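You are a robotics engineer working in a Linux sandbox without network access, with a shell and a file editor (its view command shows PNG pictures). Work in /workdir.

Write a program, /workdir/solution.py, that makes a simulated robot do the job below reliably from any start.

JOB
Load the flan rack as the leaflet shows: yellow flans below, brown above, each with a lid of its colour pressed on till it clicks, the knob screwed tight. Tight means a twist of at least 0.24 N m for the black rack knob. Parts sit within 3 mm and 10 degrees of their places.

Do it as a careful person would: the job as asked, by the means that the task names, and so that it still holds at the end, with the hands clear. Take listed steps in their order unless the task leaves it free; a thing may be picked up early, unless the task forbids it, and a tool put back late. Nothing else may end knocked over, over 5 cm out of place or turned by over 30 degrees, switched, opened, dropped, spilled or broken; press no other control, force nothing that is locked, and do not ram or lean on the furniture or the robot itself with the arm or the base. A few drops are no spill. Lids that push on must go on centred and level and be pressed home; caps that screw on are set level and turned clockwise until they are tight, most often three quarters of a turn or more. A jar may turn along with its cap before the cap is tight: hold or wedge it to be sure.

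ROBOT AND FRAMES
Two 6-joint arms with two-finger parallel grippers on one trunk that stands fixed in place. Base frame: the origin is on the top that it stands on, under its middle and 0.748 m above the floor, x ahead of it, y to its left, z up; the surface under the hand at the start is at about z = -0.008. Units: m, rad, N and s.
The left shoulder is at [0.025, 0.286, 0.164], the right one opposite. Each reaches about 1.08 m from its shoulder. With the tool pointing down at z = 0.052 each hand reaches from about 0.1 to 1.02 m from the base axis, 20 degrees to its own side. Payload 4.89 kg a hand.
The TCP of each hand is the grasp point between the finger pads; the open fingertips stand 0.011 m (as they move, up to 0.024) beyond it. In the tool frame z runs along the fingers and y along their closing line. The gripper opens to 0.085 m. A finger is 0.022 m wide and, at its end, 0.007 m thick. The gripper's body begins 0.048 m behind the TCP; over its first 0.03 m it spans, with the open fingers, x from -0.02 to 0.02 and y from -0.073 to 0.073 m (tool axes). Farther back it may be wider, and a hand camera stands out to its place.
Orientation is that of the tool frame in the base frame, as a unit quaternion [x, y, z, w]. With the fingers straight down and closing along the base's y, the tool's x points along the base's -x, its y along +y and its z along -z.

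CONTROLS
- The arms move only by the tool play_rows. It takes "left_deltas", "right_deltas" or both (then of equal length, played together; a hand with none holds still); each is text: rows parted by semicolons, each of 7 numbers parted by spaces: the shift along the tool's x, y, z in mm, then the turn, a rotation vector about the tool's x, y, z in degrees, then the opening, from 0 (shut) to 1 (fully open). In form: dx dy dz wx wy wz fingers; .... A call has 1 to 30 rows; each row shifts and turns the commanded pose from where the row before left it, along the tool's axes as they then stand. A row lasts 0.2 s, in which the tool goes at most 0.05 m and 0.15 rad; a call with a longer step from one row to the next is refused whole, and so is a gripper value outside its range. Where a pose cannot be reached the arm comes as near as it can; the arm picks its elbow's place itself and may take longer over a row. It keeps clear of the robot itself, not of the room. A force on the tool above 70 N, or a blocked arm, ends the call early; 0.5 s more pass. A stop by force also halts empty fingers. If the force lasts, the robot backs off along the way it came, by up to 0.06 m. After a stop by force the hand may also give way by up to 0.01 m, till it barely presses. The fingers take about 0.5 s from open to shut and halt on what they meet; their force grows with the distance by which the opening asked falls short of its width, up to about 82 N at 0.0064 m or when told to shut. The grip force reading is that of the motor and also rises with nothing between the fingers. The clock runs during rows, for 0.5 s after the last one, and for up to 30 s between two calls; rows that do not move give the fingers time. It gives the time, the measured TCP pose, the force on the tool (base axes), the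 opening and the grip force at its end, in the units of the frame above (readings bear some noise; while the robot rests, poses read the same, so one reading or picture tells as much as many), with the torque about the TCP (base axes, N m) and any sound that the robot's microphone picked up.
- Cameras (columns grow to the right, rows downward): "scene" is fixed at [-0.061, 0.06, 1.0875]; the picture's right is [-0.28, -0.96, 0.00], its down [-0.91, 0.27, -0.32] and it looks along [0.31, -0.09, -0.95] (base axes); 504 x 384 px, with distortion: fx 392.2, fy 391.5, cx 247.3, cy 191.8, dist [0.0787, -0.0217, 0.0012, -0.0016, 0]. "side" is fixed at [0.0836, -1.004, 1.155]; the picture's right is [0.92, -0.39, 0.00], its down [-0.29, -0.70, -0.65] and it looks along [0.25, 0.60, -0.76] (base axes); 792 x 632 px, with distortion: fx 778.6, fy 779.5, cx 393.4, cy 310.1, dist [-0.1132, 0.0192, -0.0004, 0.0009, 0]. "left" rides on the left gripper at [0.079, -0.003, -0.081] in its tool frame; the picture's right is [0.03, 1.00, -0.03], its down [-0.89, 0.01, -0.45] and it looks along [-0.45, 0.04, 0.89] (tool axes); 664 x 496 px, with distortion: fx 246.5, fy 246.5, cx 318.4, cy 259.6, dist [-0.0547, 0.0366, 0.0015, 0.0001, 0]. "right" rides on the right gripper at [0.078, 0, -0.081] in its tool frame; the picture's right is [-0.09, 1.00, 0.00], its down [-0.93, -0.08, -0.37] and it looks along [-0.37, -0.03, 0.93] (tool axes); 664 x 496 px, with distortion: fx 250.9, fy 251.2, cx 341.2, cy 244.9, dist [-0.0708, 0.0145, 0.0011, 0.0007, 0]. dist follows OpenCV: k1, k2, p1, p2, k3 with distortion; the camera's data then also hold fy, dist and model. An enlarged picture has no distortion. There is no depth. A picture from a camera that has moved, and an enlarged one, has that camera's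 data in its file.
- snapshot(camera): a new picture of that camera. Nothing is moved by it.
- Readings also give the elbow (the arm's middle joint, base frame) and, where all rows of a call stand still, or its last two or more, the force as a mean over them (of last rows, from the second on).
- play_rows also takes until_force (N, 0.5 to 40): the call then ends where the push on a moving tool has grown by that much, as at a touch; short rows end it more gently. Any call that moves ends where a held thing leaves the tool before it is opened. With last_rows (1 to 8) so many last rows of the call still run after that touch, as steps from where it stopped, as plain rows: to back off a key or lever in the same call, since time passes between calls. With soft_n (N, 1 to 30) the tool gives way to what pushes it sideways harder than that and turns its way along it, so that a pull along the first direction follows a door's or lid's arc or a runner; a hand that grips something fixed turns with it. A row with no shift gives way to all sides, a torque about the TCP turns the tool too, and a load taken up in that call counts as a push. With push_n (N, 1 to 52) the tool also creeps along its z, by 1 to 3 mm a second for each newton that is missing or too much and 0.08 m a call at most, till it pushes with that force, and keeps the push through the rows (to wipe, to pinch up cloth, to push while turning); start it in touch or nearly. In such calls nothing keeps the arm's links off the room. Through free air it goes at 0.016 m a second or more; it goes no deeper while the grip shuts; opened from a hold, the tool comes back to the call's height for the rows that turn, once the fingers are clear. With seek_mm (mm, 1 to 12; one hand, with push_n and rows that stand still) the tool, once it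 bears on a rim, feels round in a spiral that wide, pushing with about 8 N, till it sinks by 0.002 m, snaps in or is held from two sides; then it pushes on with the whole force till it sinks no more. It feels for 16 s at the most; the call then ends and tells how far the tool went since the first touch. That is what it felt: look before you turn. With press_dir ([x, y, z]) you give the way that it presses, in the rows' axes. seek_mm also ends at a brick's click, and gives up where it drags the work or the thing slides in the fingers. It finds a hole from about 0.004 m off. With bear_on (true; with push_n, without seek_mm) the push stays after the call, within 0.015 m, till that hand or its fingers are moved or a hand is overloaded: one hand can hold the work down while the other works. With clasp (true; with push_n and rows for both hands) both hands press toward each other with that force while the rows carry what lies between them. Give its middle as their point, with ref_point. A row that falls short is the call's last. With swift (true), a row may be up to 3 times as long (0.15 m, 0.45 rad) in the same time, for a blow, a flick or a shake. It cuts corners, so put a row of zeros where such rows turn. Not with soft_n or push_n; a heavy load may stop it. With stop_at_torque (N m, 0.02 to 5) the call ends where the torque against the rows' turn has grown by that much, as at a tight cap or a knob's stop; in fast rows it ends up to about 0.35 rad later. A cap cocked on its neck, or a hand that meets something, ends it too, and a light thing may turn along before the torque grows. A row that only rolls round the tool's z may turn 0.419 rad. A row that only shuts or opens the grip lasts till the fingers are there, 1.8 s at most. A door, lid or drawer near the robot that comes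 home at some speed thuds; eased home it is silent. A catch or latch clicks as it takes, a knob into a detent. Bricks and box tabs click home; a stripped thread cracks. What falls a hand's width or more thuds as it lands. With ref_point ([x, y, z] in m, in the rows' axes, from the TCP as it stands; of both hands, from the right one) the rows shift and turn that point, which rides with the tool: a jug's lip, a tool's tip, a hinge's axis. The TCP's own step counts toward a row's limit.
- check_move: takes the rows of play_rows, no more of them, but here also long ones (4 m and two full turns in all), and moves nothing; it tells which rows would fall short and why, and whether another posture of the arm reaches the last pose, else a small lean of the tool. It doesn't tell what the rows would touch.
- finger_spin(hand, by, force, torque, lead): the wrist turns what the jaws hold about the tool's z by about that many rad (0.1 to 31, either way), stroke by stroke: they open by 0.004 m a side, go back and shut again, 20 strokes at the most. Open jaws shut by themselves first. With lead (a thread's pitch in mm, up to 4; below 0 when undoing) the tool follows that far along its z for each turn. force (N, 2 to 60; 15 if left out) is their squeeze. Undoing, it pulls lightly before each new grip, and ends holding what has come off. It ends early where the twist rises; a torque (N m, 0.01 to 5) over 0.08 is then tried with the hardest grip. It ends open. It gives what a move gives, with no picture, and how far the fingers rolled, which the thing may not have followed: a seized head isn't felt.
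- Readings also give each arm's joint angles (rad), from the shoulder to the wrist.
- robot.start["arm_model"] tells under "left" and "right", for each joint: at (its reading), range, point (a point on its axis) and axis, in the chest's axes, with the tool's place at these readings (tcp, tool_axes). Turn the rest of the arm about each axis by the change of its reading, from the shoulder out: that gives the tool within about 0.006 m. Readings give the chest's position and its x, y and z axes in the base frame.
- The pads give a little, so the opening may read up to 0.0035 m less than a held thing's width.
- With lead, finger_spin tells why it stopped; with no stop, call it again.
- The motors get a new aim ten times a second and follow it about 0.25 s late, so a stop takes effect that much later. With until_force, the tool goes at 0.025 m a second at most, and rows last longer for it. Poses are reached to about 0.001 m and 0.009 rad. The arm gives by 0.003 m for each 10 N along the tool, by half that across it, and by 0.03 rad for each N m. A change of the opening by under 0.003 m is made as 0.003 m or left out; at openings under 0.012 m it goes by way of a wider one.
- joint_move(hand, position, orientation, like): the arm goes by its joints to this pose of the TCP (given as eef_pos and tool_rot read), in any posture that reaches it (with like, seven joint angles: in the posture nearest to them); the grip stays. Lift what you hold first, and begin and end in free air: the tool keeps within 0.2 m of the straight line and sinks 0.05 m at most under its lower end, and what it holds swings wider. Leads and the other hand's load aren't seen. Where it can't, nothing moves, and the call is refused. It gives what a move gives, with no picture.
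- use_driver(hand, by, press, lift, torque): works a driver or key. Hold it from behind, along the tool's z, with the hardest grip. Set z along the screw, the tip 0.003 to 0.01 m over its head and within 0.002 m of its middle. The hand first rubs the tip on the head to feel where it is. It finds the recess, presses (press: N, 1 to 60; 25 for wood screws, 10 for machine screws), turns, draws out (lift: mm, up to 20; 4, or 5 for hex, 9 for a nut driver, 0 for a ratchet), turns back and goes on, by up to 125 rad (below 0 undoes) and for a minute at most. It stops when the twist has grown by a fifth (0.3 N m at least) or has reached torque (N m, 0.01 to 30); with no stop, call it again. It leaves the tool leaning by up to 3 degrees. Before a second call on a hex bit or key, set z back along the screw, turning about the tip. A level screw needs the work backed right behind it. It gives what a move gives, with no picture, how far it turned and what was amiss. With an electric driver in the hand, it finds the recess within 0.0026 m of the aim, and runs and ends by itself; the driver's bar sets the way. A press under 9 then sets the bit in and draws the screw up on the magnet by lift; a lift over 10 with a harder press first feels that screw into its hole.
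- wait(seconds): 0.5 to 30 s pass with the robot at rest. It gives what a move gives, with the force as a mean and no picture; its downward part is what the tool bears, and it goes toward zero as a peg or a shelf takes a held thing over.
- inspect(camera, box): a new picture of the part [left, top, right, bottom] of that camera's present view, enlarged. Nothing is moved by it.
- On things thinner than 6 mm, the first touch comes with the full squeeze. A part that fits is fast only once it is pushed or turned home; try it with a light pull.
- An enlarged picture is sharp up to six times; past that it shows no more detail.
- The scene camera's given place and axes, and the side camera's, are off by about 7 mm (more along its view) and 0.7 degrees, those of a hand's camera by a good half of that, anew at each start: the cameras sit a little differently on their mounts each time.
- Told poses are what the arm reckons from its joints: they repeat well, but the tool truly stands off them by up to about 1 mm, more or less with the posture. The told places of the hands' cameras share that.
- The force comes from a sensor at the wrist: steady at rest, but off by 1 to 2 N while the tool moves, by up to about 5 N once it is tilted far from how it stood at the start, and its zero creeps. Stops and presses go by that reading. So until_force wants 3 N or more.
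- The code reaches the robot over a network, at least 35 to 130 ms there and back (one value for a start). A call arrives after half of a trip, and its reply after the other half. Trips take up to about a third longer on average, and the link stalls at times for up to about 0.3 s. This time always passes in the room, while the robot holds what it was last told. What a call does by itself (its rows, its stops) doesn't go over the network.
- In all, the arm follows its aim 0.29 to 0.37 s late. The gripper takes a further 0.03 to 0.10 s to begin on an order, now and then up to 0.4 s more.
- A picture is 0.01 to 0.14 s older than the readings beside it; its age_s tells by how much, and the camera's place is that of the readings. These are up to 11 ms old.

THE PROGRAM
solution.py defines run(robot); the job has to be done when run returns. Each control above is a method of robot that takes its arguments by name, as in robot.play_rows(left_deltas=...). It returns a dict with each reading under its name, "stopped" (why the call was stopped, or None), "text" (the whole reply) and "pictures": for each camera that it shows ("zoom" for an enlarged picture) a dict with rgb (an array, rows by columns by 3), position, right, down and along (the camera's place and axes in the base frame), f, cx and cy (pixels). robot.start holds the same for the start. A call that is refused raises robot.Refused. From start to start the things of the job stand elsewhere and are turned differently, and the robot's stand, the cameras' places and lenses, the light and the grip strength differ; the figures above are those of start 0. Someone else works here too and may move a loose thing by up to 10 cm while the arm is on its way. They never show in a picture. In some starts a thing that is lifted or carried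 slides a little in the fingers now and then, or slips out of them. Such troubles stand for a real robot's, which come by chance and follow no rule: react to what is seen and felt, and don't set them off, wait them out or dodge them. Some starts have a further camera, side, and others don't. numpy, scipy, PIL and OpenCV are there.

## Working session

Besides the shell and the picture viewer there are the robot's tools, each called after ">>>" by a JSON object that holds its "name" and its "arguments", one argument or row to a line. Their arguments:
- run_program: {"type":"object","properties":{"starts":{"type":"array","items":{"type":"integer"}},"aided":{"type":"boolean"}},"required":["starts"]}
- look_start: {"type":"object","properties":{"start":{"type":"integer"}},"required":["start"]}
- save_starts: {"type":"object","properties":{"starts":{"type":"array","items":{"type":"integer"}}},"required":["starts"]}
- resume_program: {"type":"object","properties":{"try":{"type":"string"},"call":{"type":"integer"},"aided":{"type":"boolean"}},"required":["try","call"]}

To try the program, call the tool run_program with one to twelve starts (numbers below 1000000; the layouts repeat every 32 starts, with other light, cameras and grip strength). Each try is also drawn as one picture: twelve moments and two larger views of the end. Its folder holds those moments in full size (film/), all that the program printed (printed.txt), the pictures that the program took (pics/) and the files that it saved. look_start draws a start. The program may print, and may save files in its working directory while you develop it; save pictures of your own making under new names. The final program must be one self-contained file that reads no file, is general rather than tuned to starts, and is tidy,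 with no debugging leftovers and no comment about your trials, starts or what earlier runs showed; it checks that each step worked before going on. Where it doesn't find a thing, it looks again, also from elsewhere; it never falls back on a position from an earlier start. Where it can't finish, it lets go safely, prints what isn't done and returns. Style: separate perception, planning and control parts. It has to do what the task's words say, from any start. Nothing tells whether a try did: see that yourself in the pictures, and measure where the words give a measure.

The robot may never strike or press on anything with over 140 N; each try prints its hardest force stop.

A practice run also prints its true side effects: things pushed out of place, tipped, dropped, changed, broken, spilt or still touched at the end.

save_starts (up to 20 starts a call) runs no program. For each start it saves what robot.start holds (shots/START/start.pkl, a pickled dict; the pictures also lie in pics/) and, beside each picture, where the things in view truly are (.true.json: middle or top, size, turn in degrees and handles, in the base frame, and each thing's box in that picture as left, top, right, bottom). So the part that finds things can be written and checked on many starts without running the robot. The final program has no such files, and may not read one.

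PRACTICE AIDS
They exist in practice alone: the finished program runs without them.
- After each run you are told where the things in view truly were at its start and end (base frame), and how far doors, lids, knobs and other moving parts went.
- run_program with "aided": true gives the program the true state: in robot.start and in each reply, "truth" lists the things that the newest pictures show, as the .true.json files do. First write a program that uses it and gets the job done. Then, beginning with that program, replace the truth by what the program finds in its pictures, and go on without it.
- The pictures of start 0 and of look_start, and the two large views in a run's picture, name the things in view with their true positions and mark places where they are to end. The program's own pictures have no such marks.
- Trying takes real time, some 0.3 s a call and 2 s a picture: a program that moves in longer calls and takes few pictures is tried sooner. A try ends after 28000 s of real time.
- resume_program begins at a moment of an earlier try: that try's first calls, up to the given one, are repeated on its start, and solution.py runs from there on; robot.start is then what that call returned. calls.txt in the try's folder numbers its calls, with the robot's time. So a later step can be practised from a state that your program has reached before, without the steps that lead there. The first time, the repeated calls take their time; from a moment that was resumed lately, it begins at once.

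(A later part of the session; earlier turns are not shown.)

```bash
cd /workdir && cat src/c_planning.py src/d_control.py
```

```text
# ======================================================================================
# Planning: reach, clearance, grasps and routes
# ======================================================================================

SHOULDER = np.array([0.06, -0.42, 0.164])
UPPER_ARM, FOREARM, WRIST_OFFSET, WRIST_LINK, HAND_LENGTH = 0.425, 0.392, 0.1335, 0.1, 0.242
MIRROR = {"right": np.array([1, 1, 1]), "left": np.array([1, -1, 1])}


def posture(side, pose):
    """Joint angles and the places of shoulder, elbow and wrist joints for a pose; None out of reach."""
    mirror = MIRROR[side]
    x_axis, z_axis = pose.R[:, 0] * mirror, pose.R[:, 2] * mirror
    wrist = pose.p * mirror - HAND_LENGTH * z_axis - SHOULDER
    if np.hypot(*wrist[:2]) < WRIST_OFFSET + 0.02:
        return None
    swing = np.arctan2(wrist[1], wrist[0]) - np.arcsin(WRIST_OFFSET / np.hypot(*wrist[:2]))
    ahead, inward = heading(swing), heading(swing + np.pi / 2)
    pitch = np.arctan2(-z_axis @ ahead, -z_axis[2])
    link = np.cos(pitch) * ahead - np.sin(pitch) * UP
    end = wrist - WRIST_LINK * link - WRIST_OFFSET * inward
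    cosine = (end @ end - UPPER_ARM ** 2 - FOREARM ** 2) / (2 * UPPER_ARM * FOREARM)
    if abs(cosine) > 1:
        return None
    bend = np.arccos(cosine)
    lift = np.arctan2(end @ ahead, end[2]) - np.arctan2(FOREARM * np.sin(bend), UPPER_ARM + FOREARM * cosine)
    roll = np.arctan2(np.cross(x_axis, link) @ z_axis, -x_axis @ link)
    angles = np.array([swing, lift, bend, lift + bend - pitch, np.pi / 2 - np.arcsin(z_axis @ inward), roll])
    elbow = UPPER_ARM * (np.sin(lift) * ahead + np.cos(lift) * UP)
    return angles, (np.array([elbow, end, end + WRIST_OFFSET * inward, wrist]) + SHOULDER) * mirror


JOINT_LIMITS = np.array([[-2.0, -1.6, 0.35, -1.05, 0.5, -2.9], [2.0, 1.9, 2.73, 4.65, 2.64, 2.9]])
PARKING, TURNING_PLACE = np.array([0.37, -0.38, 0.28]), np.array([0.35, -0.13, 0.0])
OPEN_HAND = corners(hand_boxes(FULL_OPENING)).reshape(-1, 3)


def segment_distances(points, start, end):
    share = np.clip((points - start) @ (end - start) / np.sum((end - start) ** 2), 0, 1)
    return np.linalg.norm(points - start - share[:, None] * (end - start), axis=1)


def in_reach(side, pose, leeway=0.0):
    """Whether the arm gets there with its hand clear of its own upper arm and base; leeway is in rad."""
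    found = posture(side, pose)
    if found is None or np.abs(found[0] - found[0].clip(*JOINT_LIMITS)).max() > leeway:
        return False
    hand, elbow = pose.outward(OPEN_HAND) * MIRROR[side], found[1][0] * MIRROR[side]
    offset = 0.138 * heading(found[0][0] + np.pi / 2)
    return (segment_distances(hand, SHOULDER + offset, elbow + offset).min() > 0.097 - 0.1 * leeway
            and segment_distances(hand, SHOULDER * [1, 1, 0], SHOULDER).min() > 0.105 - 0.1 * leeway)


def robot_points(side):
    """Points on the camera stand, the plates under the arms and the other arm when it is parked."""
    rings = [circle(55 if z < 100 else 40, z, spacing=15) for z in range(0, 700, 25)]
    rings += [circle(70, z, at=(100, 290, 0), spacing=15) for z in range(90, 700, 25)]
    rings += [circle(75, z, at=PARKING * MIRROR["left"] / MM, spacing=15) for z in range(-20, 320, 25)]
    plates = [line(a * mirror, b * mirror, spacing=4) for mirror in MIRROR.values() for inset in (0, 5, 10, 20)
              for a, b in product([(160 - inset, -320 - inset, 3)], [(-40, -320 - inset, 3), (160 - inset, -520, 3)])]
    return np.vstack(rings + plates)[:, :3] * MM * MIRROR[side]


class Room:
    """The space in which one arm moves."""

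    PADDING = np.array([1.5, 2.5, 4, 1.5, 2.5, 4, 6, 6, 6, 6, 6]) * MM
    JOINT_RADIUS = 0.07
    MARGIN, AMPLE = 12 * MM, 20 * MM

    def __init__(self, scene, side, *ignored):
        self.side, self.table, self.walls = side, scene.table, scene.walls
        self.points = np.vstack([robot_points(side), scene.fixtures, *(t.surface() for t in scene.besides(*ignored))])
        self.tall = self.points[self.points[:, 2] > 0.07]

    def from_walls(self, points):
        return -max((wall.inward(points)[..., 0].max() for wall in self.walls), default=-1)

    def clearance(self, hand, boxes, leeway=0.0):
        """How much room the hand has beyond the padding of its boxes; minus infinity where the arm cannot be."""
        if not in_reach(self.side, hand, leeway):
            return -np.inf
        joints, outline = posture(self.side, hand)[1][1:], hand.outward(corners(boxes))
        if (outline[..., 2].min() < self.table + 0.5 * MM or self.from_walls(outline) < 0
                or self.from_walls(joints) < self.JOINT_RADIUS
                or np.linalg.norm(self.tall - joints[:, None], axis=2).min() < self.JOINT_RADIUS):
            return -np.inf
        local = hand.inward(self.points)
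        local = local[np.all((local > boxes[:, 0].min(0) - 0.03) & (local < boxes[:, 1].max(0) + 0.03), 1), None]
        outside = np.maximum(boxes[:, 0] - local, local - boxes[:, 1])
        distances = np.linalg.norm(np.maximum(outside, 0), axis=2) + np.minimum(outside.max(2), 0)
        return (distances - self.PADDING).min(initial=self.AMPLE)

    def space_round(self, thing):
        near = np.linalg.norm(self.points - thing.pose.p, axis=1) < 0.15
        return thing.distances(self.points[near]).min(initial=0.05)

    def swing(self, start, goal, stride):
        """Poses on an arc round the arm's base, turning the way that keeps the wrist in its range."""
        base = SHOULDER * MIRROR[self.side]
        first, last = (np.array([bearing(p), np.hypot(*p[:2]), p[2]]) for p in (start.p - base, goal.p - base))
        change = posture(self.side, goal)[0] - posture(self.side, start)[0]
        twist = (change[0] - change[5]) * MIRROR[self.side][1]
        twist += wrap(Pose(R=goal.R @ start.R.T).yaw - twist)
        untwisted = Pose(R=turn(-UP * twist) @ goal.R)
        length = np.linalg.norm((last - first) * [max(first[1], last[1]), 1, 1])
        count = int(max(length / stride, (abs(twist) + start.gap(untwisted)[1]) / 0.14)) + 1
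        shares = np.arange(1, count + 1) / count
        return [Pose(base + heading(angle) * radius + UP * z, turn(UP * twist * share) @ start.toward(untwisted, share).R)
                for share, (angle, radius, z) in zip(shares, first + np.outer(shares, last - first))]

    def route(self, start, goal, opening, load=None):
        """The lowest clear way out of the start, across, and in to the goal, or None."""
        boxes, stride = hand_boxes(opening), (30 if load else 45) * MM

        def leeway(hand):
            return 0.2 * hand.near(start, 0.15, 0.5) * (not in_reach(self.side, start))

        def room_at(hand):
            round_load = self.space_round(load.at(hand @ load.pose)) - 3 * MM if load else np.inf
            return min(self.clearance(hand, boxes, leeway(hand)), round_load)

        def way_out(pose, height):
            rise = max(height - pose.p[2], 0)
            above, behind = pose.raised(rise), pose.drawn_back(-rise / pose.R[2, 2])
            if all(in_reach(self.side, hand, leeway(hand)) for hand in between(pose, above)):
                return above
            return behind if all(room_at(hand) > 0 for hand in between(pose, behind, 15 * MM)) else None

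        def drawn_in(pose):
            return pose.shifted([min(0.42 - pose.p[0], 0), 0, 0])

        def at_turning_place(pose):
            base, place = SHOULDER * MIRROR[self.side], TURNING_PLACE * MIRROR[self.side] + UP * pose.p[2]
            return Pose(place, turn(UP * (bearing(place - base) - bearing(pose.p - base))) @ pose.R)

        heights = np.arange(min(start.p[2], goal.p[2], 0.3), 0.36, 0.02)
        detours = [(), (drawn_in,), (at_turning_place,), (drawn_in, at_turning_place)]
        for tight, detour, height in [*product([False], detours, heights), *product([True], detours, heights[::-2])]:
            ends = first, last = way_out(start, height), way_out(goal, height)
            if not (first and last):
                continue
            rooms = np.array([room_at(end) for end in ends])
            if rooms.min() < (-4 * MM if tight else self.MARGIN):
                continue

            def is_clear(hand):
                away = np.array([max(hand.gap(end)[0] - 25 * MM, 0) for end in ends])
                return room_at(hand) > min(self.MARGIN, *(rooms + away / 5)) - 0.5 * MM

            stops = [first, *(stop(first) for stop in detour), *(stop(last) for stop in detour[::-1]), last]
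            legs = [(a, b) for a, b in zip(stops, stops[1:]) if not a.near(b, 0.1 * MM, 0.1 * DEG)]
            if all(map(is_clear, stops)) and all(is_clear(hand) for leg in legs for hand in self.swing(*leg, 15 * MM)):
                across = [hand for a, b in legs for hand in (a, *self.swing(a, b, stride))]
                return [*between(start, first, stride), *across, last, *between(last, goal, stride), goal]
        return None


@dataclass
class Handling:
    """How a kind of part is held and set in; lengths in mm, choices with the best first."""
    width: float        # between the jaws
    squeeze: float      # how far under that width they are told to shut
    heights: tuple      # of the pads' lowest point over the part's underside
    gaps: tuple         # beside it while the jaws are open
    touch: float        # force in N that tells it has met something
    tolerance: float    # how far over its seat it may come to bear


HANDLING = {"tier": Handling(23.1, 5.5, (24,), (10,), 10, 5),
            "flan": Handling(50.0, 3.0, (29, 34), (7, 3.5), 4, 4.5),
            "lid": Handling(55.0, 4.0, (2.5, 5, 7), (6, 3), 4, 3),
            "guard": Handling(24.9, 3.2, (5.5,), (9,), 6, 4.5),
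            "knob": Handling(33.5, 4.5, (13,), (8,), 4, 4.5)}
TILTS = np.array([0, 15, 28, 40, 48]) * DEG
YAWS = np.arange(0, 360, 10) * DEG
LOOKING_DISTANCE = 65 * MM


def seats(scene, thing):
    """The poses in which the part may go onto the rack next, turned every way that its shape allows."""
    yaws = np.arange(0, 359 * DEG, thing.shape.period) if thing.shape.period else YAWS
    return [Pose.upright(seat.p, yaw + seat.yaw * bool(thing.shape.period))
            for seat, yaw in product(scene.open_seats(thing.kind), yaws)]


@dataclass
class Approach:
    """Where the hand is to be, where it lines up for that, and where it looks from first."""
    hand: Pose
    entry: Pose
    lookout: Pose
    opening: float
    clearance: float
    cost: float


class Planner:
    """Chooses grasps and ways to set parts down; it shuns hand poses that have failed."""

    def __init__(self, scene):
        self.scene, self.failed = scene, []

    def effort(self, side, hand, now):
        found = posture(side, hand)
        if found is None:
            return np.inf
        return (2 * max(abs(found[0][5]) - 2, 0) + 0.6 * np.sqrt(now.gap(hand)[1])
                + 8 * sum(hand.near(pose, 20 * MM, 25 * DEG) for pose in self.failed))

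    def placing(self, room, load, poses, now):
        """The best approach to set the load down in one of the poses, or None."""
        handling, best = HANDLING[load.kind], None
        for gap in handling.gaps:
            opening = (handling.width * load.scale + 2 * gap) * MM
            boxes = hand_boxes(opening)
            for seat in poses:
                hand = seat @ load.pose.inverse()
                on_post = self.scene.from_post(seat.p) < 0.02
                entry = hand.raised(self.scene.post.top[2] + 7 * MM - seat.p[2] if on_post else 13 * MM)
                lookout = entry.drawn_back(LOOKING_DISTANCE)
                effort = self.effort(room.side, hand, now) + min(20 * now.gap(lookout)[0], 1)
                clearance = np.inf
                for pose in [hand, *between(hand, entry, 20 * MM), *between(entry, lookout, 25 * MM)]:
                    clearance = min(clearance, room.clearance(pose, boxes))
                    cost = effort + 0.6 * max(8 - clearance / MM, 0)
                    if clearance < 0 or best and cost >= best.cost:
                        break
                else:
                    best = Approach(hand, entry, lookout, opening, clearance, cost)
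            if best:
                break
        return best

    def grasping(self, side, thing, now):
        """The best approach to take the thing, preferably so that it can go straight onto the rack, or None."""
        handling, room = HANDLING[thing.kind], Room(self.scene, side, thing)
        width = handling.width * thing.scale * MM
        choices = []
        for yaw, tilt, (rank, height) in product(YAWS, TILTS, enumerate(handling.heights)):
            rotation = hand_rotation(yaw, tilt)
            pad = UP * height * MM + heading(yaw) * PAD_HALF_WIDTH * (1 - tilt / (45 * DEG))
            hand = thing.pose @ Pose(pad - rotation @ [-PAD_HALF_WIDTH, 0, tip_reach(width)], rotation)
            cost = self.effort(side, hand, now) + 6 * tilt + 2 * rank ** 2
            hold = (tilt, height, round(wrap(yaw + DEG, thing.shape.period) / DEG) if thing.shape.period else 0)
            choices += [(cost + 1.5 * k, hand, width + 2 * gap * MM, hold) for k, gap in enumerate(handling.gaps)]
        best, onward = None, {}
        for cost, hand, opening, hold in sorted(choices, key=lambda choice: choice[0]):
            if best and cost >= best.cost:
                break
            swept, lookout = hand_boxes(opening, width), hand.drawn_back(LOOKING_DISTANCE)
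            swept[:, 0, 2] -= LOOKING_DISTANCE
            clearance = room.clearance(hand, swept)
            cost += max(4 - clearance / MM, 0) + 20 * (clearance < 0)
            if cost < (best.cost if best else np.inf) and room.clearance(lookout, hand_boxes(opening)) > 0:
                if hold not in onward:
                    load = thing.at(hand.inverse() @ thing.pose)
                    place = self.placing(room, load, seats(self.scene, thing), hand)
                    onward[hold] = place.cost if place else 15
                if best is None or cost + onward[hold] < best.cost:
                    best = Approach(hand, lookout, lookout, opening, clearance, cost + onward[hold])
        return best

    def free_spots(self, room, thing):
        """Poses on the bare table or a tray's floor, in easy reach and with the most room round them."""
        grid = ground_grid(np.array([0.36, -0.2, 0]) * MIRROR[room.side], (0.2, 0.26), 0.02).reshape(-1, 3)
        spots = [thing.at(Pose(self.scene.ground(point))) for point in grid
                 if np.linalg.norm((point * MIRROR[room.side] - SHOULDER)[:2]) > 0.29
                 and room.from_walls(point) > 0.17 + thing.radius]
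        spots = sorted(spots, key=room.space_round)[-4:]
        poses = [Pose.upright(spot.pose.p, yaw) for spot, yaw in product(spots, YAWS[::3])]
        return [pose for pose in poses if room.space_round(thing.at(pose)) > 5 * MM]

    def pressing(self, side, lid, now):
        """The pose in which the shut fingertips touch the middle of the lid."""
        room, boxes = Room(self.scene, side, lid), hand_boxes(0)
        hands = [Pose(lid.top + UP * (tip_reach(0) - 1.5 * MM), hand_rotation(yaw)) for yaw in YAWS]
        return min(hands, key=lambda hand: self.effort(side, hand, now) - room.clearance(hand.raised(8 * MM), boxes) / MM)

    def viewpoints(self, side, mount):
        """Hand poses from which its camera looks at the rack from all round."""
        room, boxes, poses = Room(self.scene, side), hand_boxes(FULL_OPENING), []
        for yaw in np.arange(-60, 211, 54) * DEG * MIRROR[side][1]:
            rotation = hand_rotation(yaw, -20 * DEG)
            eye = self.scene.foot.pose.p + UP * 0.085 - 0.26 * unit(rotation @ mount.R @ [0, -0.25, 1])
            poses.append(Pose(eye - rotation @ mount.p, rotation))
        return [pose for pose in poses if room.clearance(pose, boxes) > 15 * MM]


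# ======================================================================================
# Control: one arm with its gripper and camera
# ======================================================================================

MOST_ROWS = 30


class Arm:
    """The load is the thing in the hand, with its pose in the tool frame."""

    def __init__(self, robot, side):
        self.robot, self.side, self.load, self.clicked = robot, side, None, False
        self.read(robot.start)
        self.aim, self.opening = self.pose, FULL_OPENING
        self.viewfinder = View(robot.start["pictures"][side])
        self.mount, self.mount_error = self.pose.inverse() @ self.viewfinder.told, Pose()

    def read(self, reply):
        own = {key[len(self.side) + 1:]: value for key, value in reply.items() if key.startswith(self.side)}
        self.pose = Pose(own["eef_pos"], Rotation.from_quat(own["tool_rot"]).as_matrix())
        self.force, self.torque = np.array(own["contact_force"]), np.array(own["wrist_torque"])
        self.width, self.roll = own["gripper_width"], own["joint angles"][-1] * MIRROR[self.side][1]
        self.clicked |= "snap" in str(reply.get("heard"))
        return reply["stopped"]

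    def rows(self, path):
        steps = [a.inverse() @ b for a, b in zip([self.aim, *path], path)]
        rows = [[*step.p / MM, *turn_vector(step.R) / DEG, self.opening / FULL_OPENING] for step in steps]
        return {f"{self.side}_deltas": "; ".join(" ".join(f"{value:.4f}" for value in row) for row in rows)}

    def can_follow(self, path):
        every = len(path) // MOST_ROWS + 1
        return "fall short" not in self.robot.check_move(**self.rows(path[::-every][::-1]))["text"]

    def follow(self, path, **options):
        """Plays the poses, one a row, as far as the first stop; returns why it stopped, if it did."""
        for first in range(0, max(len(path) - 1, 1), MOST_ROWS - 1):
            part = path[first:first + MOST_ROWS]
            stopped = self.read(self.robot.play_rows(**self.rows(part), **options))
            self.track(part[-1], stopped)
            if self.load and self.width < self.opening + 1 * MM:
                lost, self.load = self.load, None
                raise Setback(f"the {lost} slipped out of the fingers")
            if stopped:
                return stopped
        return None

    def track(self, aim, stopped):
        """Keeps the reckoning of the commanded pose in step with the readings."""
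        if not stopped and np.linalg.norm(self.force) > 6:
            self.aim = aim
        else:
            self.aim = aim.toward(self.pose, 0.3 if aim.near(self.pose, 1.5 * MM, 0.8 * DEG) and not stopped else 1.0)

    def go(self, goal, stride=25 * MM, **options):
        stride = max(stride, self.aim.gap(goal)[0] / (MOST_ROWS - 2))
        return self.follow([*between(self.aim, goal, stride), goal], **options)

    def set_opening(self, opening):
        self.opening = np.clip(opening, 0, FULL_OPENING)
        self.follow([self.aim])

    def release(self, opening):
        """Lets go; returns the load as it then stands in the room."""
        thing, self.load = self.load.at(self.pose @ self.load.pose), None
        self.set_opening(opening)
        return thing

    def spin(self, **options):
        stopped = self.read(self.robot.finger_spin(hand=self.side, **options))
        self.aim, self.opening = self.pose, min(self.width, FULL_OPENING)
        return stopped

    def look(self, *things):
        """A view from the hand's camera: all that it sees, or enlarged on some things."""
        if things:
            finder = self.viewfinder
            finder.camera = self.pose @ self.mount @ self.mount_error
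            pixels = finder.project(np.vstack([thing.surface() for thing in things])).clip(0, finder.size)
            low, high = pixels.min(0), pixels.max(0)
            half = min(((high - low + 40) / finder.size).max(), 1) * finder.size / 2
            middle = np.clip((low + high) / 2, half, finder.size - half)
            box = np.rint([*middle - half, *middle + half]).astype(int).tolist()
            picture = self.robot.inspect(camera=self.side, box=box)["pictures"]["zoom"]
        else:
            picture = self.robot.snapshot(camera=self.side)["pictures"][self.side]
        return View(picture, self.mount_error, self.pose, self.width)
```

```bash
cd /workdir && cat src/e_job.py
```

```text
# ======================================================================================
# The job: the leaflet's steps, each checked before the next
# ======================================================================================

LEAFLET = [("tier", "", 1), ("flan", "yellow", 3), ("lid", "yellow", 3),
           ("tier", "", 2), ("flan", "brown", 3), ("lid", "brown", 3), ("guard", "", 1), ("knob", "", 1)]

# The right camera's place and the hand's yaw and tilt for looking round; the left arm mirrors them.
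SURVEY = [(0.33, -0.30, 0.40, 0, 10), (0.40, -0.32, 0.38, 90, 20), (0.42, -0.20, 0.36, 165, 10),
          (0.22, -0.13, 0.31, 20, -10), (0.34, -0.04, 0.36, -80, 20)]
SECOND_LOOK = np.array([0.0, 0.04, -0.03])

LID_PRESSES = (20, 32, 42, 52)
KNOB_HOLDS = ((25, 3.7), (38, 5.0))     # press in N, squeeze in mm
TIGHT_TWIST, THREAD_DRAG, AMPLE_TWIST = 0.24, 0.13, 0.45
MOST_SETBACKS, MOST_IN_A_ROW = 20, 5


class Job:
    def __init__(self, robot):
        self.robot, self.scene = robot, Scene()
        self.arms = {side: Arm(robot, side) for side in MIRROR}
        self.planner = Planner(self.scene)
        self.calibrated, self.surveys = False, 0

    def run(self):
        progress = []
        while len(progress) < MOST_SETBACKS and progress.count(len(self.scene.rack)) < MOST_IN_A_ROW:
            try:
                for arm in self.arms.values():
                    self.put_aside(arm)
                self.survey()
                self.assemble()
                break
            except (Setback, self.robot.Refused) as trouble:
                print(f"Setback: {trouble}")
                progress.append(len(self.scene.rack))
        self.withdraw()
        undone = [f"{colour} {kind} not on the rack".strip() for kind, colour in self.steps_left()]
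        undone += [f"{thing} not fastened" for thing in self.unfastened()]
        print("Not done: " + "; ".join(undone) if undone else "The rack is loaded and the knob is tight.")

    def steps_left(self):
        return [(kind, colour) for kind, colour, count in LEAFLET if len(self.scene.on_rack(kind, colour)) < count]

    def unfastened(self):
        return [thing for thing in self.scene.rack if thing.kind in ("lid", "knob") and not thing.fastened]

    def assemble(self):
        self.fasten()
        while self.steps_left():
            arm, thing = self.choose(*self.steps_left()[0])
            self.pick(arm, thing)
            self.put_on_rack(arm)
            self.fasten(arm)

    def fasten(self, arm=None):
        for thing in self.unfastened():
            (self.press_lid if thing.kind == "lid" else self.screw_knob)(arm or self.arms["right"], thing)
            thing.fastened = True

    # ---- moving about

    def travel(self, arm, goal, opening=None, then=()):
        """Takes a hand to a pose in free air, from which the further poses must be in reach too."""
        opening = arm.opening if opening is None else opening
        path = Room(self.scene, arm.side).route(arm.aim, goal, max(opening, arm.width), arm.load)
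        if not path or not arm.can_follow([*path, *then]):
            self.planner.failed += then
            raise Setback(f"the {arm.side} arm finds no clear way")
        arm.opening = opening
        if arm.follow(path) or not arm.pose.near(goal, 5 * MM, 3 * DEG):
            raise Setback(f"the {arm.side} arm was held up on its way")

    def park(self, arm):
        goal = Pose(PARKING * MIRROR[arm.side], hand_rotation(0))
        if not arm.pose.near(goal, 10 * MM, 5 * DEG):
            self.travel(arm, goal)

    def make_way(self, arm):
        for other in self.arms.values():
            if other is not arm:
                self.park(other)

    def withdraw(self):
        for step, arm in product((self.put_aside, self.set_down, self.park), self.arms.values()):
            try:
                step(arm)
            except (Setback, self.robot.Refused) as trouble:
                print(f"While withdrawing: {trouble}")

    # ---- looking round

    def survey(self):
        if not self.scene.walls:
            for arm in self.arms.values():
                arm.go(arm.aim.shifted([min(PARKING[0] - arm.aim.p[0], 0), 0, 0]))
        views = {side: self.look_round(arm) for side, arm in self.arms.items()}
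        self.surveys += 1
        if not self.calibrated:
            found = {side: calibrate(views[side], np.array([0.33, -0.14, 0]) * MIRROR[side]) for side in views}
            self.scene.table, self.calibrated = np.mean([table for _, table in found.values()]), True
            for side, (error, table) in found.items():
                arm = self.arms[side]
                arm.mount_error = error.shifted(arm.mount.R[2] * (table - self.scene.table))
        views = [view.remounted(self.arms[side].mount_error) for side in views for view in views[side]]
        self.scene.loose = []
        self.scene.find_fixtures(views)
        self.scene.find_rack(views)
        close_views = self.look_at_rack(self.arms["left"])
        self.scene.measure_rack(close_views)
        for step in self.steps_left()[:1]:
            self.scene.find_in_seats(close_views, *step)
        self.scene.find_parts(views)

    def look_round(self, arm):
        """Views of this arm's half of the table; every other survey takes them from elsewhere."""
        self.make_way(arm)
        views = []
        for *place, yaw, tilt in SURVEY:
            eye = (place + SECOND_LOOK * (self.surveys % 2)) * MIRROR[arm.side]
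            rotation = hand_rotation(yaw * DEG * MIRROR[arm.side][1], tilt * DEG)
            self.travel(arm, Pose(eye - rotation @ arm.mount.p, rotation), FULL_OPENING)
            views.append(arm.look())
        return views

    def look_at_rack(self, arm):
        self.make_way(arm)
        views = []
        for pose in self.planner.viewpoints(arm.side, arm.mount):
            self.travel(arm, pose, FULL_OPENING)
            views.append(arm.look(*self.scene.rack))
        return views

    # ---- taking and placing parts

    def choose(self, kind, colour):
        """The arm and the part to take next; awkward parts go first, while the choice of seats is widest."""
        options = []
        for thing in self.scene.loose:
            arms = [arm for arm in self.arms.values()
                    if (thing.kind, thing.colour) == (kind, colour) and (thing.pose.p * MIRROR[arm.side])[1] < 0.12]
            grasps = [(grasp, arm) for arm in arms if (grasp := self.planner.grasping(arm.side, thing, arm.aim))]
            if grasps:
                grasp, arm = min(grasps, key=lambda option: option[0].cost)
                options.append((grasp.cost + 12 * grasp.hand.lean, arm, thing))
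        if not options:
            raise Setback(f"no {colour} {kind} is in sight and in reach".replace("  ", " "))
        return min(options, key=lambda option: option[0])[1:]

    def pick(self, arm, thing):
        self.make_way(arm)
        view = None
        for _ in range(4):
            grasp = self.planner.grasping(arm.side, thing, arm.aim)
            if not grasp or view and grasp.lookout.near(arm.aim, 8 * MM, 12 * DEG):
                break
            self.travel(arm, grasp.lookout, grasp.opening, [grasp.hand])
            self.scene.check_around(thing.pose.p, arm.look())
            view = arm.look(thing)
            self.scene.follow(thing, view)
        else:
            grasp = None
        if not grasp or grasp.clearance < -1.5 * MM:
            raise Setback(f"the fingers have no room round the {thing}")
        arm.opening = grasp.opening
        arm.go(grasp.entry)
        if arm.go(grasp.hand, 5 * MM, until_force=5):
            self.give_up(arm, grasp, f"the fingers met something on the way to the {thing}")
        hold = thing.pose.inverse() @ grasp.hand
        self.scene.follow(thing, arm.look(thing), earlier=[view])
        if not arm.pose.near(thing.pose @ hold, 1.5 * MM, 3 * DEG):
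            arm.go(thing.pose @ hold, 2 * MM, until_force=5)
        handling = HANDLING[thing.kind]
        width = handling.width * thing.scale * MM
        arm.set_opening(width - handling.squeeze * MM)
        if abs(arm.width - width) > 2 * MM:
            arm.set_opening(grasp.opening)
            self.give_up(arm, grasp, f"the jaws did not close on the {thing} alone")
        self.scene.loose.remove(thing)
        arm.load = thing.at(arm.pose.inverse() @ thing.pose)
        arm.go(arm.aim.raised(15 * MM), 8 * MM)

    def give_up(self, arm, approach, reason):
        self.planner.failed.append(approach.hand)
        arm.go(approach.entry)
        raise Setback(reason)

    def line_up(self, arm):
        """Brings the load over its seat and sees how it lies in the hand and where the seat is."""
        scene, seen = self.scene, False
        for _ in range(4):
            place = self.planner.placing(Room(scene, arm.side), arm.load, seats(scene, arm.load), arm.aim)
            if not place:
                break
            if seen and place.lookout.near(arm.aim, 10 * MM, 12 * DEG):
                return place
            self.travel(arm, place.lookout, then=[place.hand])
            thing = arm.load.at(arm.pose @ arm.load.pose)
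            seat = (place.hand @ arm.load.pose).p
            support = min(scene.rack, key=lambda other: other.distances([seat - UP * 3 * MM])[0])
            view, seen = arm.look(thing, support, scene.rack[-1]), True
            thing = locate_held(thing, view, scene.rack)
            arm.load.pose = arm.pose.inverse() @ thing.pose
            if thing.score < scene.LEAST_SCORE:
                raise Setback(f"the {thing} has shifted in the fingers")
            scene.follow_rack([view], [thing])
            if thing.kind == "lid":
                scene.follow_flan(support, view, [thing])
        raise Setback(f"the {arm.load} cannot go onto the rack as it is held")

    def lower(self, arm, place):
        """Lowers the load till it bears; returns how far it stands over its seat."""
        touch = HANDLING[arm.load.kind].touch
        arm.go(arm.aim.raised(place.hand.p[2] - 5 * MM - arm.aim.p[2]), touch * MM / 2, until_force=touch, soft_n=max(touch / 5, 1))
        return arm.pose.p[2] - place.hand.p[2]

    def set_in(self, arm, place):
        """Lowers the load into its seat, feeling round for it if need be; tells whether it went in."""
        tolerance = HANDLING[arm.load.kind].tolerance * MM
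        if arm.go(place.entry, until_force=8):
            return False
        if self.lower(arm, place) > tolerance:
            arm.follow([arm.aim] * 5, push_n=8, seek_mm=4, press_dir=(-UP @ arm.aim.R).tolist())
            if not arm.clicked and self.lower(arm, place) > tolerance:
                return False
        return arm.load.kind != "knob" or self.start_thread(arm)

    def put_on_rack(self, arm):
        arm.clicked = False
        for _ in range(3):
            place = self.line_up(arm)
            if self.set_in(arm, place):
                break
            arm.go(arm.aim.raised(max(place.entry.p[2] - arm.aim.p[2], 10 * MM)), 5 * MM, soft_n=2)
        else:
            self.planner.failed.append(place.hand)
            raise Setback(f"the {arm.load} does not go into its seat")
        thing = arm.release(place.opening)
        thing.fastened = thing.kind == "lid" and arm.clicked
        self.scene.loose.append(thing)
        arm.go(arm.aim.raised(50 * MM))
        if not thing.fastened:
            view = arm.look(thing, *self.scene.rack[-2:])
            self.scene.follow_rack([view], [thing])
            self.scene.follow(thing, view)
        if not self.scene.adopt(thing):
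            raise Setback(f"the {thing} does not sit in its seat")

    def put_aside(self, arm):
        """Sets down in a free spot whatever the hand holds."""
        if arm.load:
            room = Room(self.scene, arm.side)
            place = self.planner.placing(room, arm.load, self.planner.free_spots(room, arm.load), arm.aim)
            if not place:
                raise Setback(f"there is no room to put the {arm.load} down")
            self.travel(arm, place.entry.raised(20 * MM), then=[place.hand])
            self.set_down(arm)

    def set_down(self, arm):
        """Lowers whatever the hand holds till it bears, and lets go."""
        if arm.load:
            drop = (arm.aim @ arm.load.pose).p[2] - self.scene.table + 10 * MM
            arm.go(arm.aim.raised(-drop), 2 * MM, until_force=HANDLING[arm.load.kind].touch)
            self.scene.loose.append(arm.release(arm.width + 12 * MM))

    # ---- fastening

    def press_lid(self, arm, lid):
        """Presses the lid's middle with the shut fingers, harder each time, till it has clicked."""
        self.make_way(arm)
        arm.clicked = False
        hand = self.planner.pressing(arm.side, lid, arm.aim)
        self.travel(arm, hand.raised(20 * MM), 0, [hand])
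        arm.go(hand.raised(-5 * MM), 3 * MM, until_force=4)
        for force in LID_PRESSES:
            if not arm.clicked:
                arm.follow([arm.aim] * 12, push_n=force)
        arm.go(arm.aim.raised(40 * MM))
        if not arm.clicked:
            self.scene.rack.remove(lid)
            self.scene.loose.append(lid)
            self.pick(arm, lid)
            raise Setback(f"the {lid} did not click")

    def turn_knob(self, arm, angle, step, **options):
        return arm.follow([arm.aim @ Pose.upright((0, 0, 0), a) for a in np.arange(step, angle + step / 2, step)], **options)

    def start_thread(self, arm):
        """Gives the held knob a first turn, and tries with a light pull that the thread has taken it."""
        self.turn_knob(arm, np.clip(2.8 - arm.roll, 8 * DEG, np.pi), 8 * DEG, push_n=4, soft_n=2)
        arm.aim = arm.pose
        arm.go(arm.aim.raised(3.5 * MM), 1 * MM)
        pulled = arm.force[2]
        arm.go(arm.aim.raised(-2 * MM), 1 * MM)
        return arm.force[2] - pulled > 2

    def screw_knob(self, arm, knob):
        self.make_way(arm)
        guard, = self.scene.on_rack("guard")
        for _ in range(5):
            self.reach_knob(arm, knob)
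            stopped = arm.spin(by=31, force=15, torque=0.05, lead=1.25)
            arm.go(arm.aim.raised(40 * MM))
            view = arm.look(knob, guard)
            self.scene.follow_rack([view])
            self.scene.follow_knob(knob, view)
            seated = stopped and knob.pose.p[2] < guard.top[2] + 2.5 * MM
            if seated and any(self.tighten(arm, knob, *hold) for hold in KNOB_HOLDS):
                return
        raise Setback("the knob does not get tight")

    def reach_knob(self, arm, knob):
        hand = Pose(knob.pose.p + UP * 35 * MM, hand_rotation(bearing(knob.pose.p - SHOULDER * MIRROR[arm.side])))
        self.travel(arm, hand.raised(40 * MM), 50 * MM, [hand])
        if arm.go(hand, 5 * MM, until_force=5):
            raise Setback("the fingers met something on the way to the knob")

    def tighten(self, arm, knob, press, squeeze):
        """Turns the seated knob in short steps, pressing the rack onto the table; tells whether it is tight.

        The turning ends early where the twist stops rising, because then the rack or the pads slip.
        """
        self.reach_knob(arm, knob)
        arm.set_opening((HANDLING["knob"].width * knob.scale - squeeze) * MM)
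        arm.follow([arm.aim] * 5, push_n=press)
        twists = [0.0] * 3
        for _ in range(14):
            self.turn_knob(arm, 5 * DEG, 5 * DEG / 3, push_n=press)
            twists.append(arm.torque[2])
            if min(twists[-2:]) > AMPLE_TWIST or max(twists[:-3]) > max(*twists[-3:], TIGHT_TWIST):
                break
        arm.set_opening(50 * MM)
        arm.go(arm.aim.raised(50 * MM))
        return sorted(twists)[-2] > TIGHT_TWIST + THREAD_DRAG


def run(robot):
    Job(robot).run()
```

```bash
cd /workdir && sed -n 60,262p src/b_perception.py
```

```text
            seen &= ~hidden_by(thing, points, self.camera.p, thing is owner)
        return seen


def hidden_by(thing, points, eye, own):
    """Which points the thing's solids hide from the eye; a solid does not hide its own edges."""
    start = thing.pose.inward(points)
    ray = thing.pose.inward(eye) - start
    hidden = np.zeros(len(points), bool)
    for x, y, radius, bottom, top in thing.solids:
        offset = start[:, :2] - (x, y)
        rise = np.maximum(ray[:, 2], 1e-6)
        enter, leave = np.maximum((bottom - start[:, 2]) / rise, 0), np.minimum((top - start[:, 2]) / rise, 1)
        nearest = -(offset * ray[:, :2]).sum(1) / np.maximum((ray[:, :2] ** 2).sum(1), 1e-12)
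        miss = np.linalg.norm(offset + np.clip(nearest, enter, leave)[:, None] * ray[:, :2], axis=1)
        on_it = (np.linalg.norm(offset, axis=1) < radius + 1.5 * MM) & (start[:, 2] > bottom - 0.5 * MM)
        hidden |= (leave > enter) & (miss < radius + 0.5 * MM) & ~(on_it & own)
    return hidden


def ground_grid(centre, half, step):
    x, y = (c + np.arange(-round(h / step), round(h / step) + 1) * step
            for c, h in zip(centre[:2], np.broadcast_to(half, 2)))
    return np.stack(np.meshgrid(x, y, [centre[2]]), -1)[:, :, 0]


def track_marks(views, centre):
    """Sight lines (view, mark, xyz in the camera's axes) to marks near the table; zero if unseen."""
    step, window = 0.7 * MM, (31, 31)
    grid = ground_grid(centre, 0.22, step)
    maps = []
    for view in views:
        grey = sample(view.tones, view.project(grid)).mean(2)
        grey -= cv2.GaussianBlur(grey, (0, 0), 5)
        grey /= np.sqrt(cv2.GaussianBlur(grey * grey, (0, 0), 8) + 0.008 ** 2)
        maps.append(np.clip(128 + 50 * grey * view.sees(grid), 0, 255).astype(np.uint8))
    marks = cv2.goodFeaturesToTrack(maps[0], 700, 0.01, 12, blockSize=15)
    if marks is None:
        raise Setback("the table shows no marks to calibrate a camera by")
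    sights = np.zeros((len(views), len(marks), 3))
    for view, image, sight in zip(views, maps, sights):
        found, ok, _ = cv2.calcOpticalFlowPyrLK(maps[0], image, marks, None, winSize=window, maxLevel=3)
        for k in np.flatnonzero(ok):
            a, b = (cv2.getRectSubPix(m, window, at[k, 0].tolist()) for m, at in ((maps[0], marks), (image, found)))
            if b.std() > 5 and cv2.matchTemplate(a, b, cv2.TM_CCOEFF_NORMED)[0, 0] > 0.8:
                sight[k] = unit(view.camera.inward(grid[0, 0] + np.append(found[k, 0], 0) * step))
    return sights[:, sights.any(2).sum(0) >= 3]


def calibrate(views, centre):
    """How a hand camera truly sits on its mount, and the table's height, from views of the table."""
    sights = track_marks(views, centre)
    seen = sights.any(2)
    if seen.shape[1] < 15:
        raise Setback("too few marks on the table to calibrate a camera by")

    def intersect(x):
        cameras = [view.told @ Pose(x[:3], turn(x[3:])) for view in views]
        eyes = np.array([camera.p for camera in cameras])
        rays = np.einsum("vij,vnj->vni", [camera.R for camera in cameras], sights)
        across = (np.eye(3) - rays[..., None] * rays[..., None, :]) * seen[..., None, None]
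        marks = np.linalg.solve(across.sum(0), np.einsum("vnij,vj->ni", across, eyes)[..., None])[..., 0]
        return marks, np.einsum("vnij,vnj->vni", across, unit(marks - eyes[:, None]))

    def residuals(x):
        return np.concatenate([intersect(x)[1][seen].ravel() / 1e-3, x[:3] / (10 * MM), x[3:] / DEG])

    x = least_squares(residuals, np.zeros(6), loss="soft_l1", x_scale=1e-3).x
    x = least_squares(residuals, x, loss="cauchy", x_scale=1e-3).x
    marks, misses = intersect(x)
    heights = marks[np.linalg.norm(misses, axis=2).max(0) < 3e-3, 2]
    if len(heights) < 10:
        raise Setback("the views of a hand camera do not agree")
    close = np.abs(heights - heights[:, None]) < 1 * MM
    return Pose(x[:3], turn(x[3:])), np.median(heights[close[close.sum(1).argmax()]])


def edge_directions(views, grid, step, contrast=0.04):
    """Mean over the views of the edges' doubled directions, laid onto a level grid."""
    total, count = np.zeros((*grid.shape[:2], 2), np.float32), np.zeros(grid.shape[:2], np.float32)
    for view in views:
        cell = step * view.focal[0] / max(view.camera.p[2] - grid[0, 0, 2], 0.03)
        pixels = view.project(grid)
        tones = sample(cv2.GaussianBlur(view.tones, (0, 0), 0.5 * cell), pixels)
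        gx, gy = (cv2.Sobel(tones, cv2.CV_32F, k, 1 - k, scale=1 / 8) for k in (1, 0))
        xx, yy, xy = (gx * gx).sum(2), (gy * gy).sum(2), (gx * gy).sum(2)
        steep = np.clip((unit(view.camera.p - grid)[..., 2] - 0.45) / 0.25, 0, 1)
        seen = steep * (sample(view.clear, pixels)[..., 0] > 128)
        total += np.stack([xx - yy, 2 * xy], -1) * (seen / (xx + yy + contrast ** 2))[..., None]
        count += seen
    return total / np.maximum(count, min(len(views) / 2, 1.5))[..., None]


def scan(views, kind, centre, half, step, scale=1.0, count=1):
    """The best matches for a level thing whose underside lies at the centre's height."""
    shape = SHAPES[kind]
    grid = ground_grid(centre, half, step)
    level = np.abs(shape.tangents[:, 2]) < 0.1
    if len(views) == 1:
        level &= shape.facing @ (views[0].camera.p - centre) >= 0
    layers = [(level & (shape.points[:, 2] == z), edge_directions(views, grid + UP * z * scale, step))
              for z in np.unique(shape.points[level, 2])]
    reach = int(np.linalg.norm(shape.points[:, :2], axis=1).max() * scale / step) + 2
    yaws = np.arange(0, shape.period, 1.5 / reach) if shape.period else [0.0]
    best, best_yaw = np.full(grid.shape[:2], -1, np.float32), np.zeros(grid.shape[:2])
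    for yaw in yaws:
        cells = np.rint(shape.points @ turn(UP * yaw).T * scale / step).astype(int) + reach
        doubled = 2 * (np.arctan2(shape.tangents[:, 1], shape.tangents[:, 0]) + yaw)
        score = np.zeros_like(best)
        for (chosen, directions), (k, wave) in product(layers, enumerate((np.cos, np.sin))):
            kernel = np.zeros((2 * reach + 1, 2 * reach + 1), np.float32)
            np.add.at(kernel, (cells[chosen, 1], cells[chosen, 0]), -wave(doubled[chosen]) / level.sum())
            score += cv2.filter2D(directions[..., k], -1, kernel, borderType=cv2.BORDER_CONSTANT)
        best_yaw[score > best] = yaw
        best = np.maximum(best, score)
    found = []
    for _ in range(count):
        cell = np.unravel_index(best.argmax(), best.shape)
        found.append(Thing(kind, Pose.upright(grid[cell], best_yaw[cell]), scale, score=float(best[cell])))
        cv2.circle(best, (int(cell[1]), int(cell[0])), reach, -1, -1)
    return found


def edge_hits(view, thing, others, reach):
    """The picture's edges near the thing's visible ones.

    For each visible edge sample: how it moves across the sight line as the thing shifts, turns and
    grows, and the offsets and strengths of the picture's edges along that way. Also the pixel's size.
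    """
    shape, pose = thing.shape, thing.pose
    points, tangents = pose.outward(shape.points * thing.scale), shape.tangents @ pose.R.T
    rays = points - view.camera.p
    pixel = np.linalg.norm(rays.mean(0)) / view.focal[0]
    seen = ((rays @ pose.R * shape.facing).sum(1) <= 0) & view.sees(points, thing, others)
    if seen.sum() < 8:
        return None
    points, tangents, normals = points[seen], tangents[seen], unit(np.cross(rays, tangents))[seen]
    step = max(0.7 * pixel, 0.1 * MM)
    offsets = np.arange(-int(reach / step) - 4, int(reach / step) + 5) * step
    probes = points[:, None] + normals[:, None] * offsets[:, None]
    profile = np.mean([sample(view.tones, view.project(probes + tangents[:, None] * k * step))
                       for k in (-2, 0, 2)], 0)
    slope = np.linalg.norm(gaussian_filter1d(profile, 1.0, axis=1, order=1), axis=2)
    before, here, after = slope[:, :-2], slope[:, 1:-1], slope[:, 2:]
    peak = (here > before) & (here >= after)
    between = peak * 0.5 * (after - before) / np.maximum(2 * here - before - after, 1e-9)
    strength = peak * here ** 2 / (here ** 2 + 0.02 ** 2) * np.sqrt(here / (slope.max(1, keepdims=True) + 1e-9))
    arms = points - pose.p
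    motion = np.column_stack([normals, np.cross(arms, normals), (arms * normals).sum(1)])
    return motion, offsets[1:-1] + between * step, strength, pixel


def slack(across, up, lean=0.0, yaw=0.0, scale=0.0):
    """How far a fit may be expected to stray from its first guess (mm, degrees, fraction)."""
    return np.diag([across * MM, across * MM, up * MM, lean * DEG, lean * DEG, yaw * DEG, scale])


def fit(things, views, freedom, others=(), blur=2.0 * MM):
    """Moves things, as one body about the first one's origin, until their edges match the pictures.

    The columns of freedom are the ways it may move. The score tells how much of the edges is found.
    """
    strayed, score = np.zeros(freedom.shape[1]), 0.0
    for width in np.geomspace(blur, 0.25 * MM, 5):
        origin = things[0].pose.p
        hits = []
        for view, thing in product(views, things):
            hit = edge_hits(view, thing, [t for t in (*things, *others) if t is not thing], 2.5 * width + 0.5 * MM)
            if hit:
                lever, motion = thing.pose.p - origin, hit[0]
                motion[:, 3:] += np.column_stack([np.cross(lever, motion[:, :3]), motion[:, :3] @ lever])
                hits.append((motion @ freedom, *hit[1:]))
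        if not hits:
            break
        step = np.zeros_like(strayed)
        for _ in range(8):
            stiffness, pull, found = np.eye(len(step)), -strayed, []
            for motion, offsets, strength, pixel in hits:
                spread = max(width, 0.8 * pixel)
                match = strength * np.exp(-0.5 * ((offsets - (motion @ step)[:, None]) / spread) ** 2)
                total = match.sum(1)
                weight = 0.1 / (total + 0.2) / spread ** 2
                stiffness = stiffness + motion.T @ (motion * (total * weight)[:, None])
                pull = pull + motion.T @ ((match * offsets).sum(1) * weight)
                found.append(match.max(1))
            step = np.linalg.solve(stiffness, pull)
        strayed, change, score = strayed + step, freedom @ step, np.concatenate(found).mean()
        things = [replace(t, scale=t.scale * (1 + change[6]),
                          pose=t.pose.shifted((t.pose.p - origin) * change[6]).turned(change[3:6], origin).shifted(change[:3]))
                  for t in things]
    return [replace(t, score=score) for t in things]


def best(things):
    return max(things, key=lambda thing: thing.score)


def locate(thing, levels, views, others):
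    """The thing as found near its last known pose: flat at one of the levels, unless it clearly leans."""
    guesses = []
    for level in levels:
        guess = thing.at(thing.pose.levelled(level))
        match, = scan(views, thing.kind, guess.pose.p, thing.radius + 10 * MM, 1 * MM, thing.scale)
```

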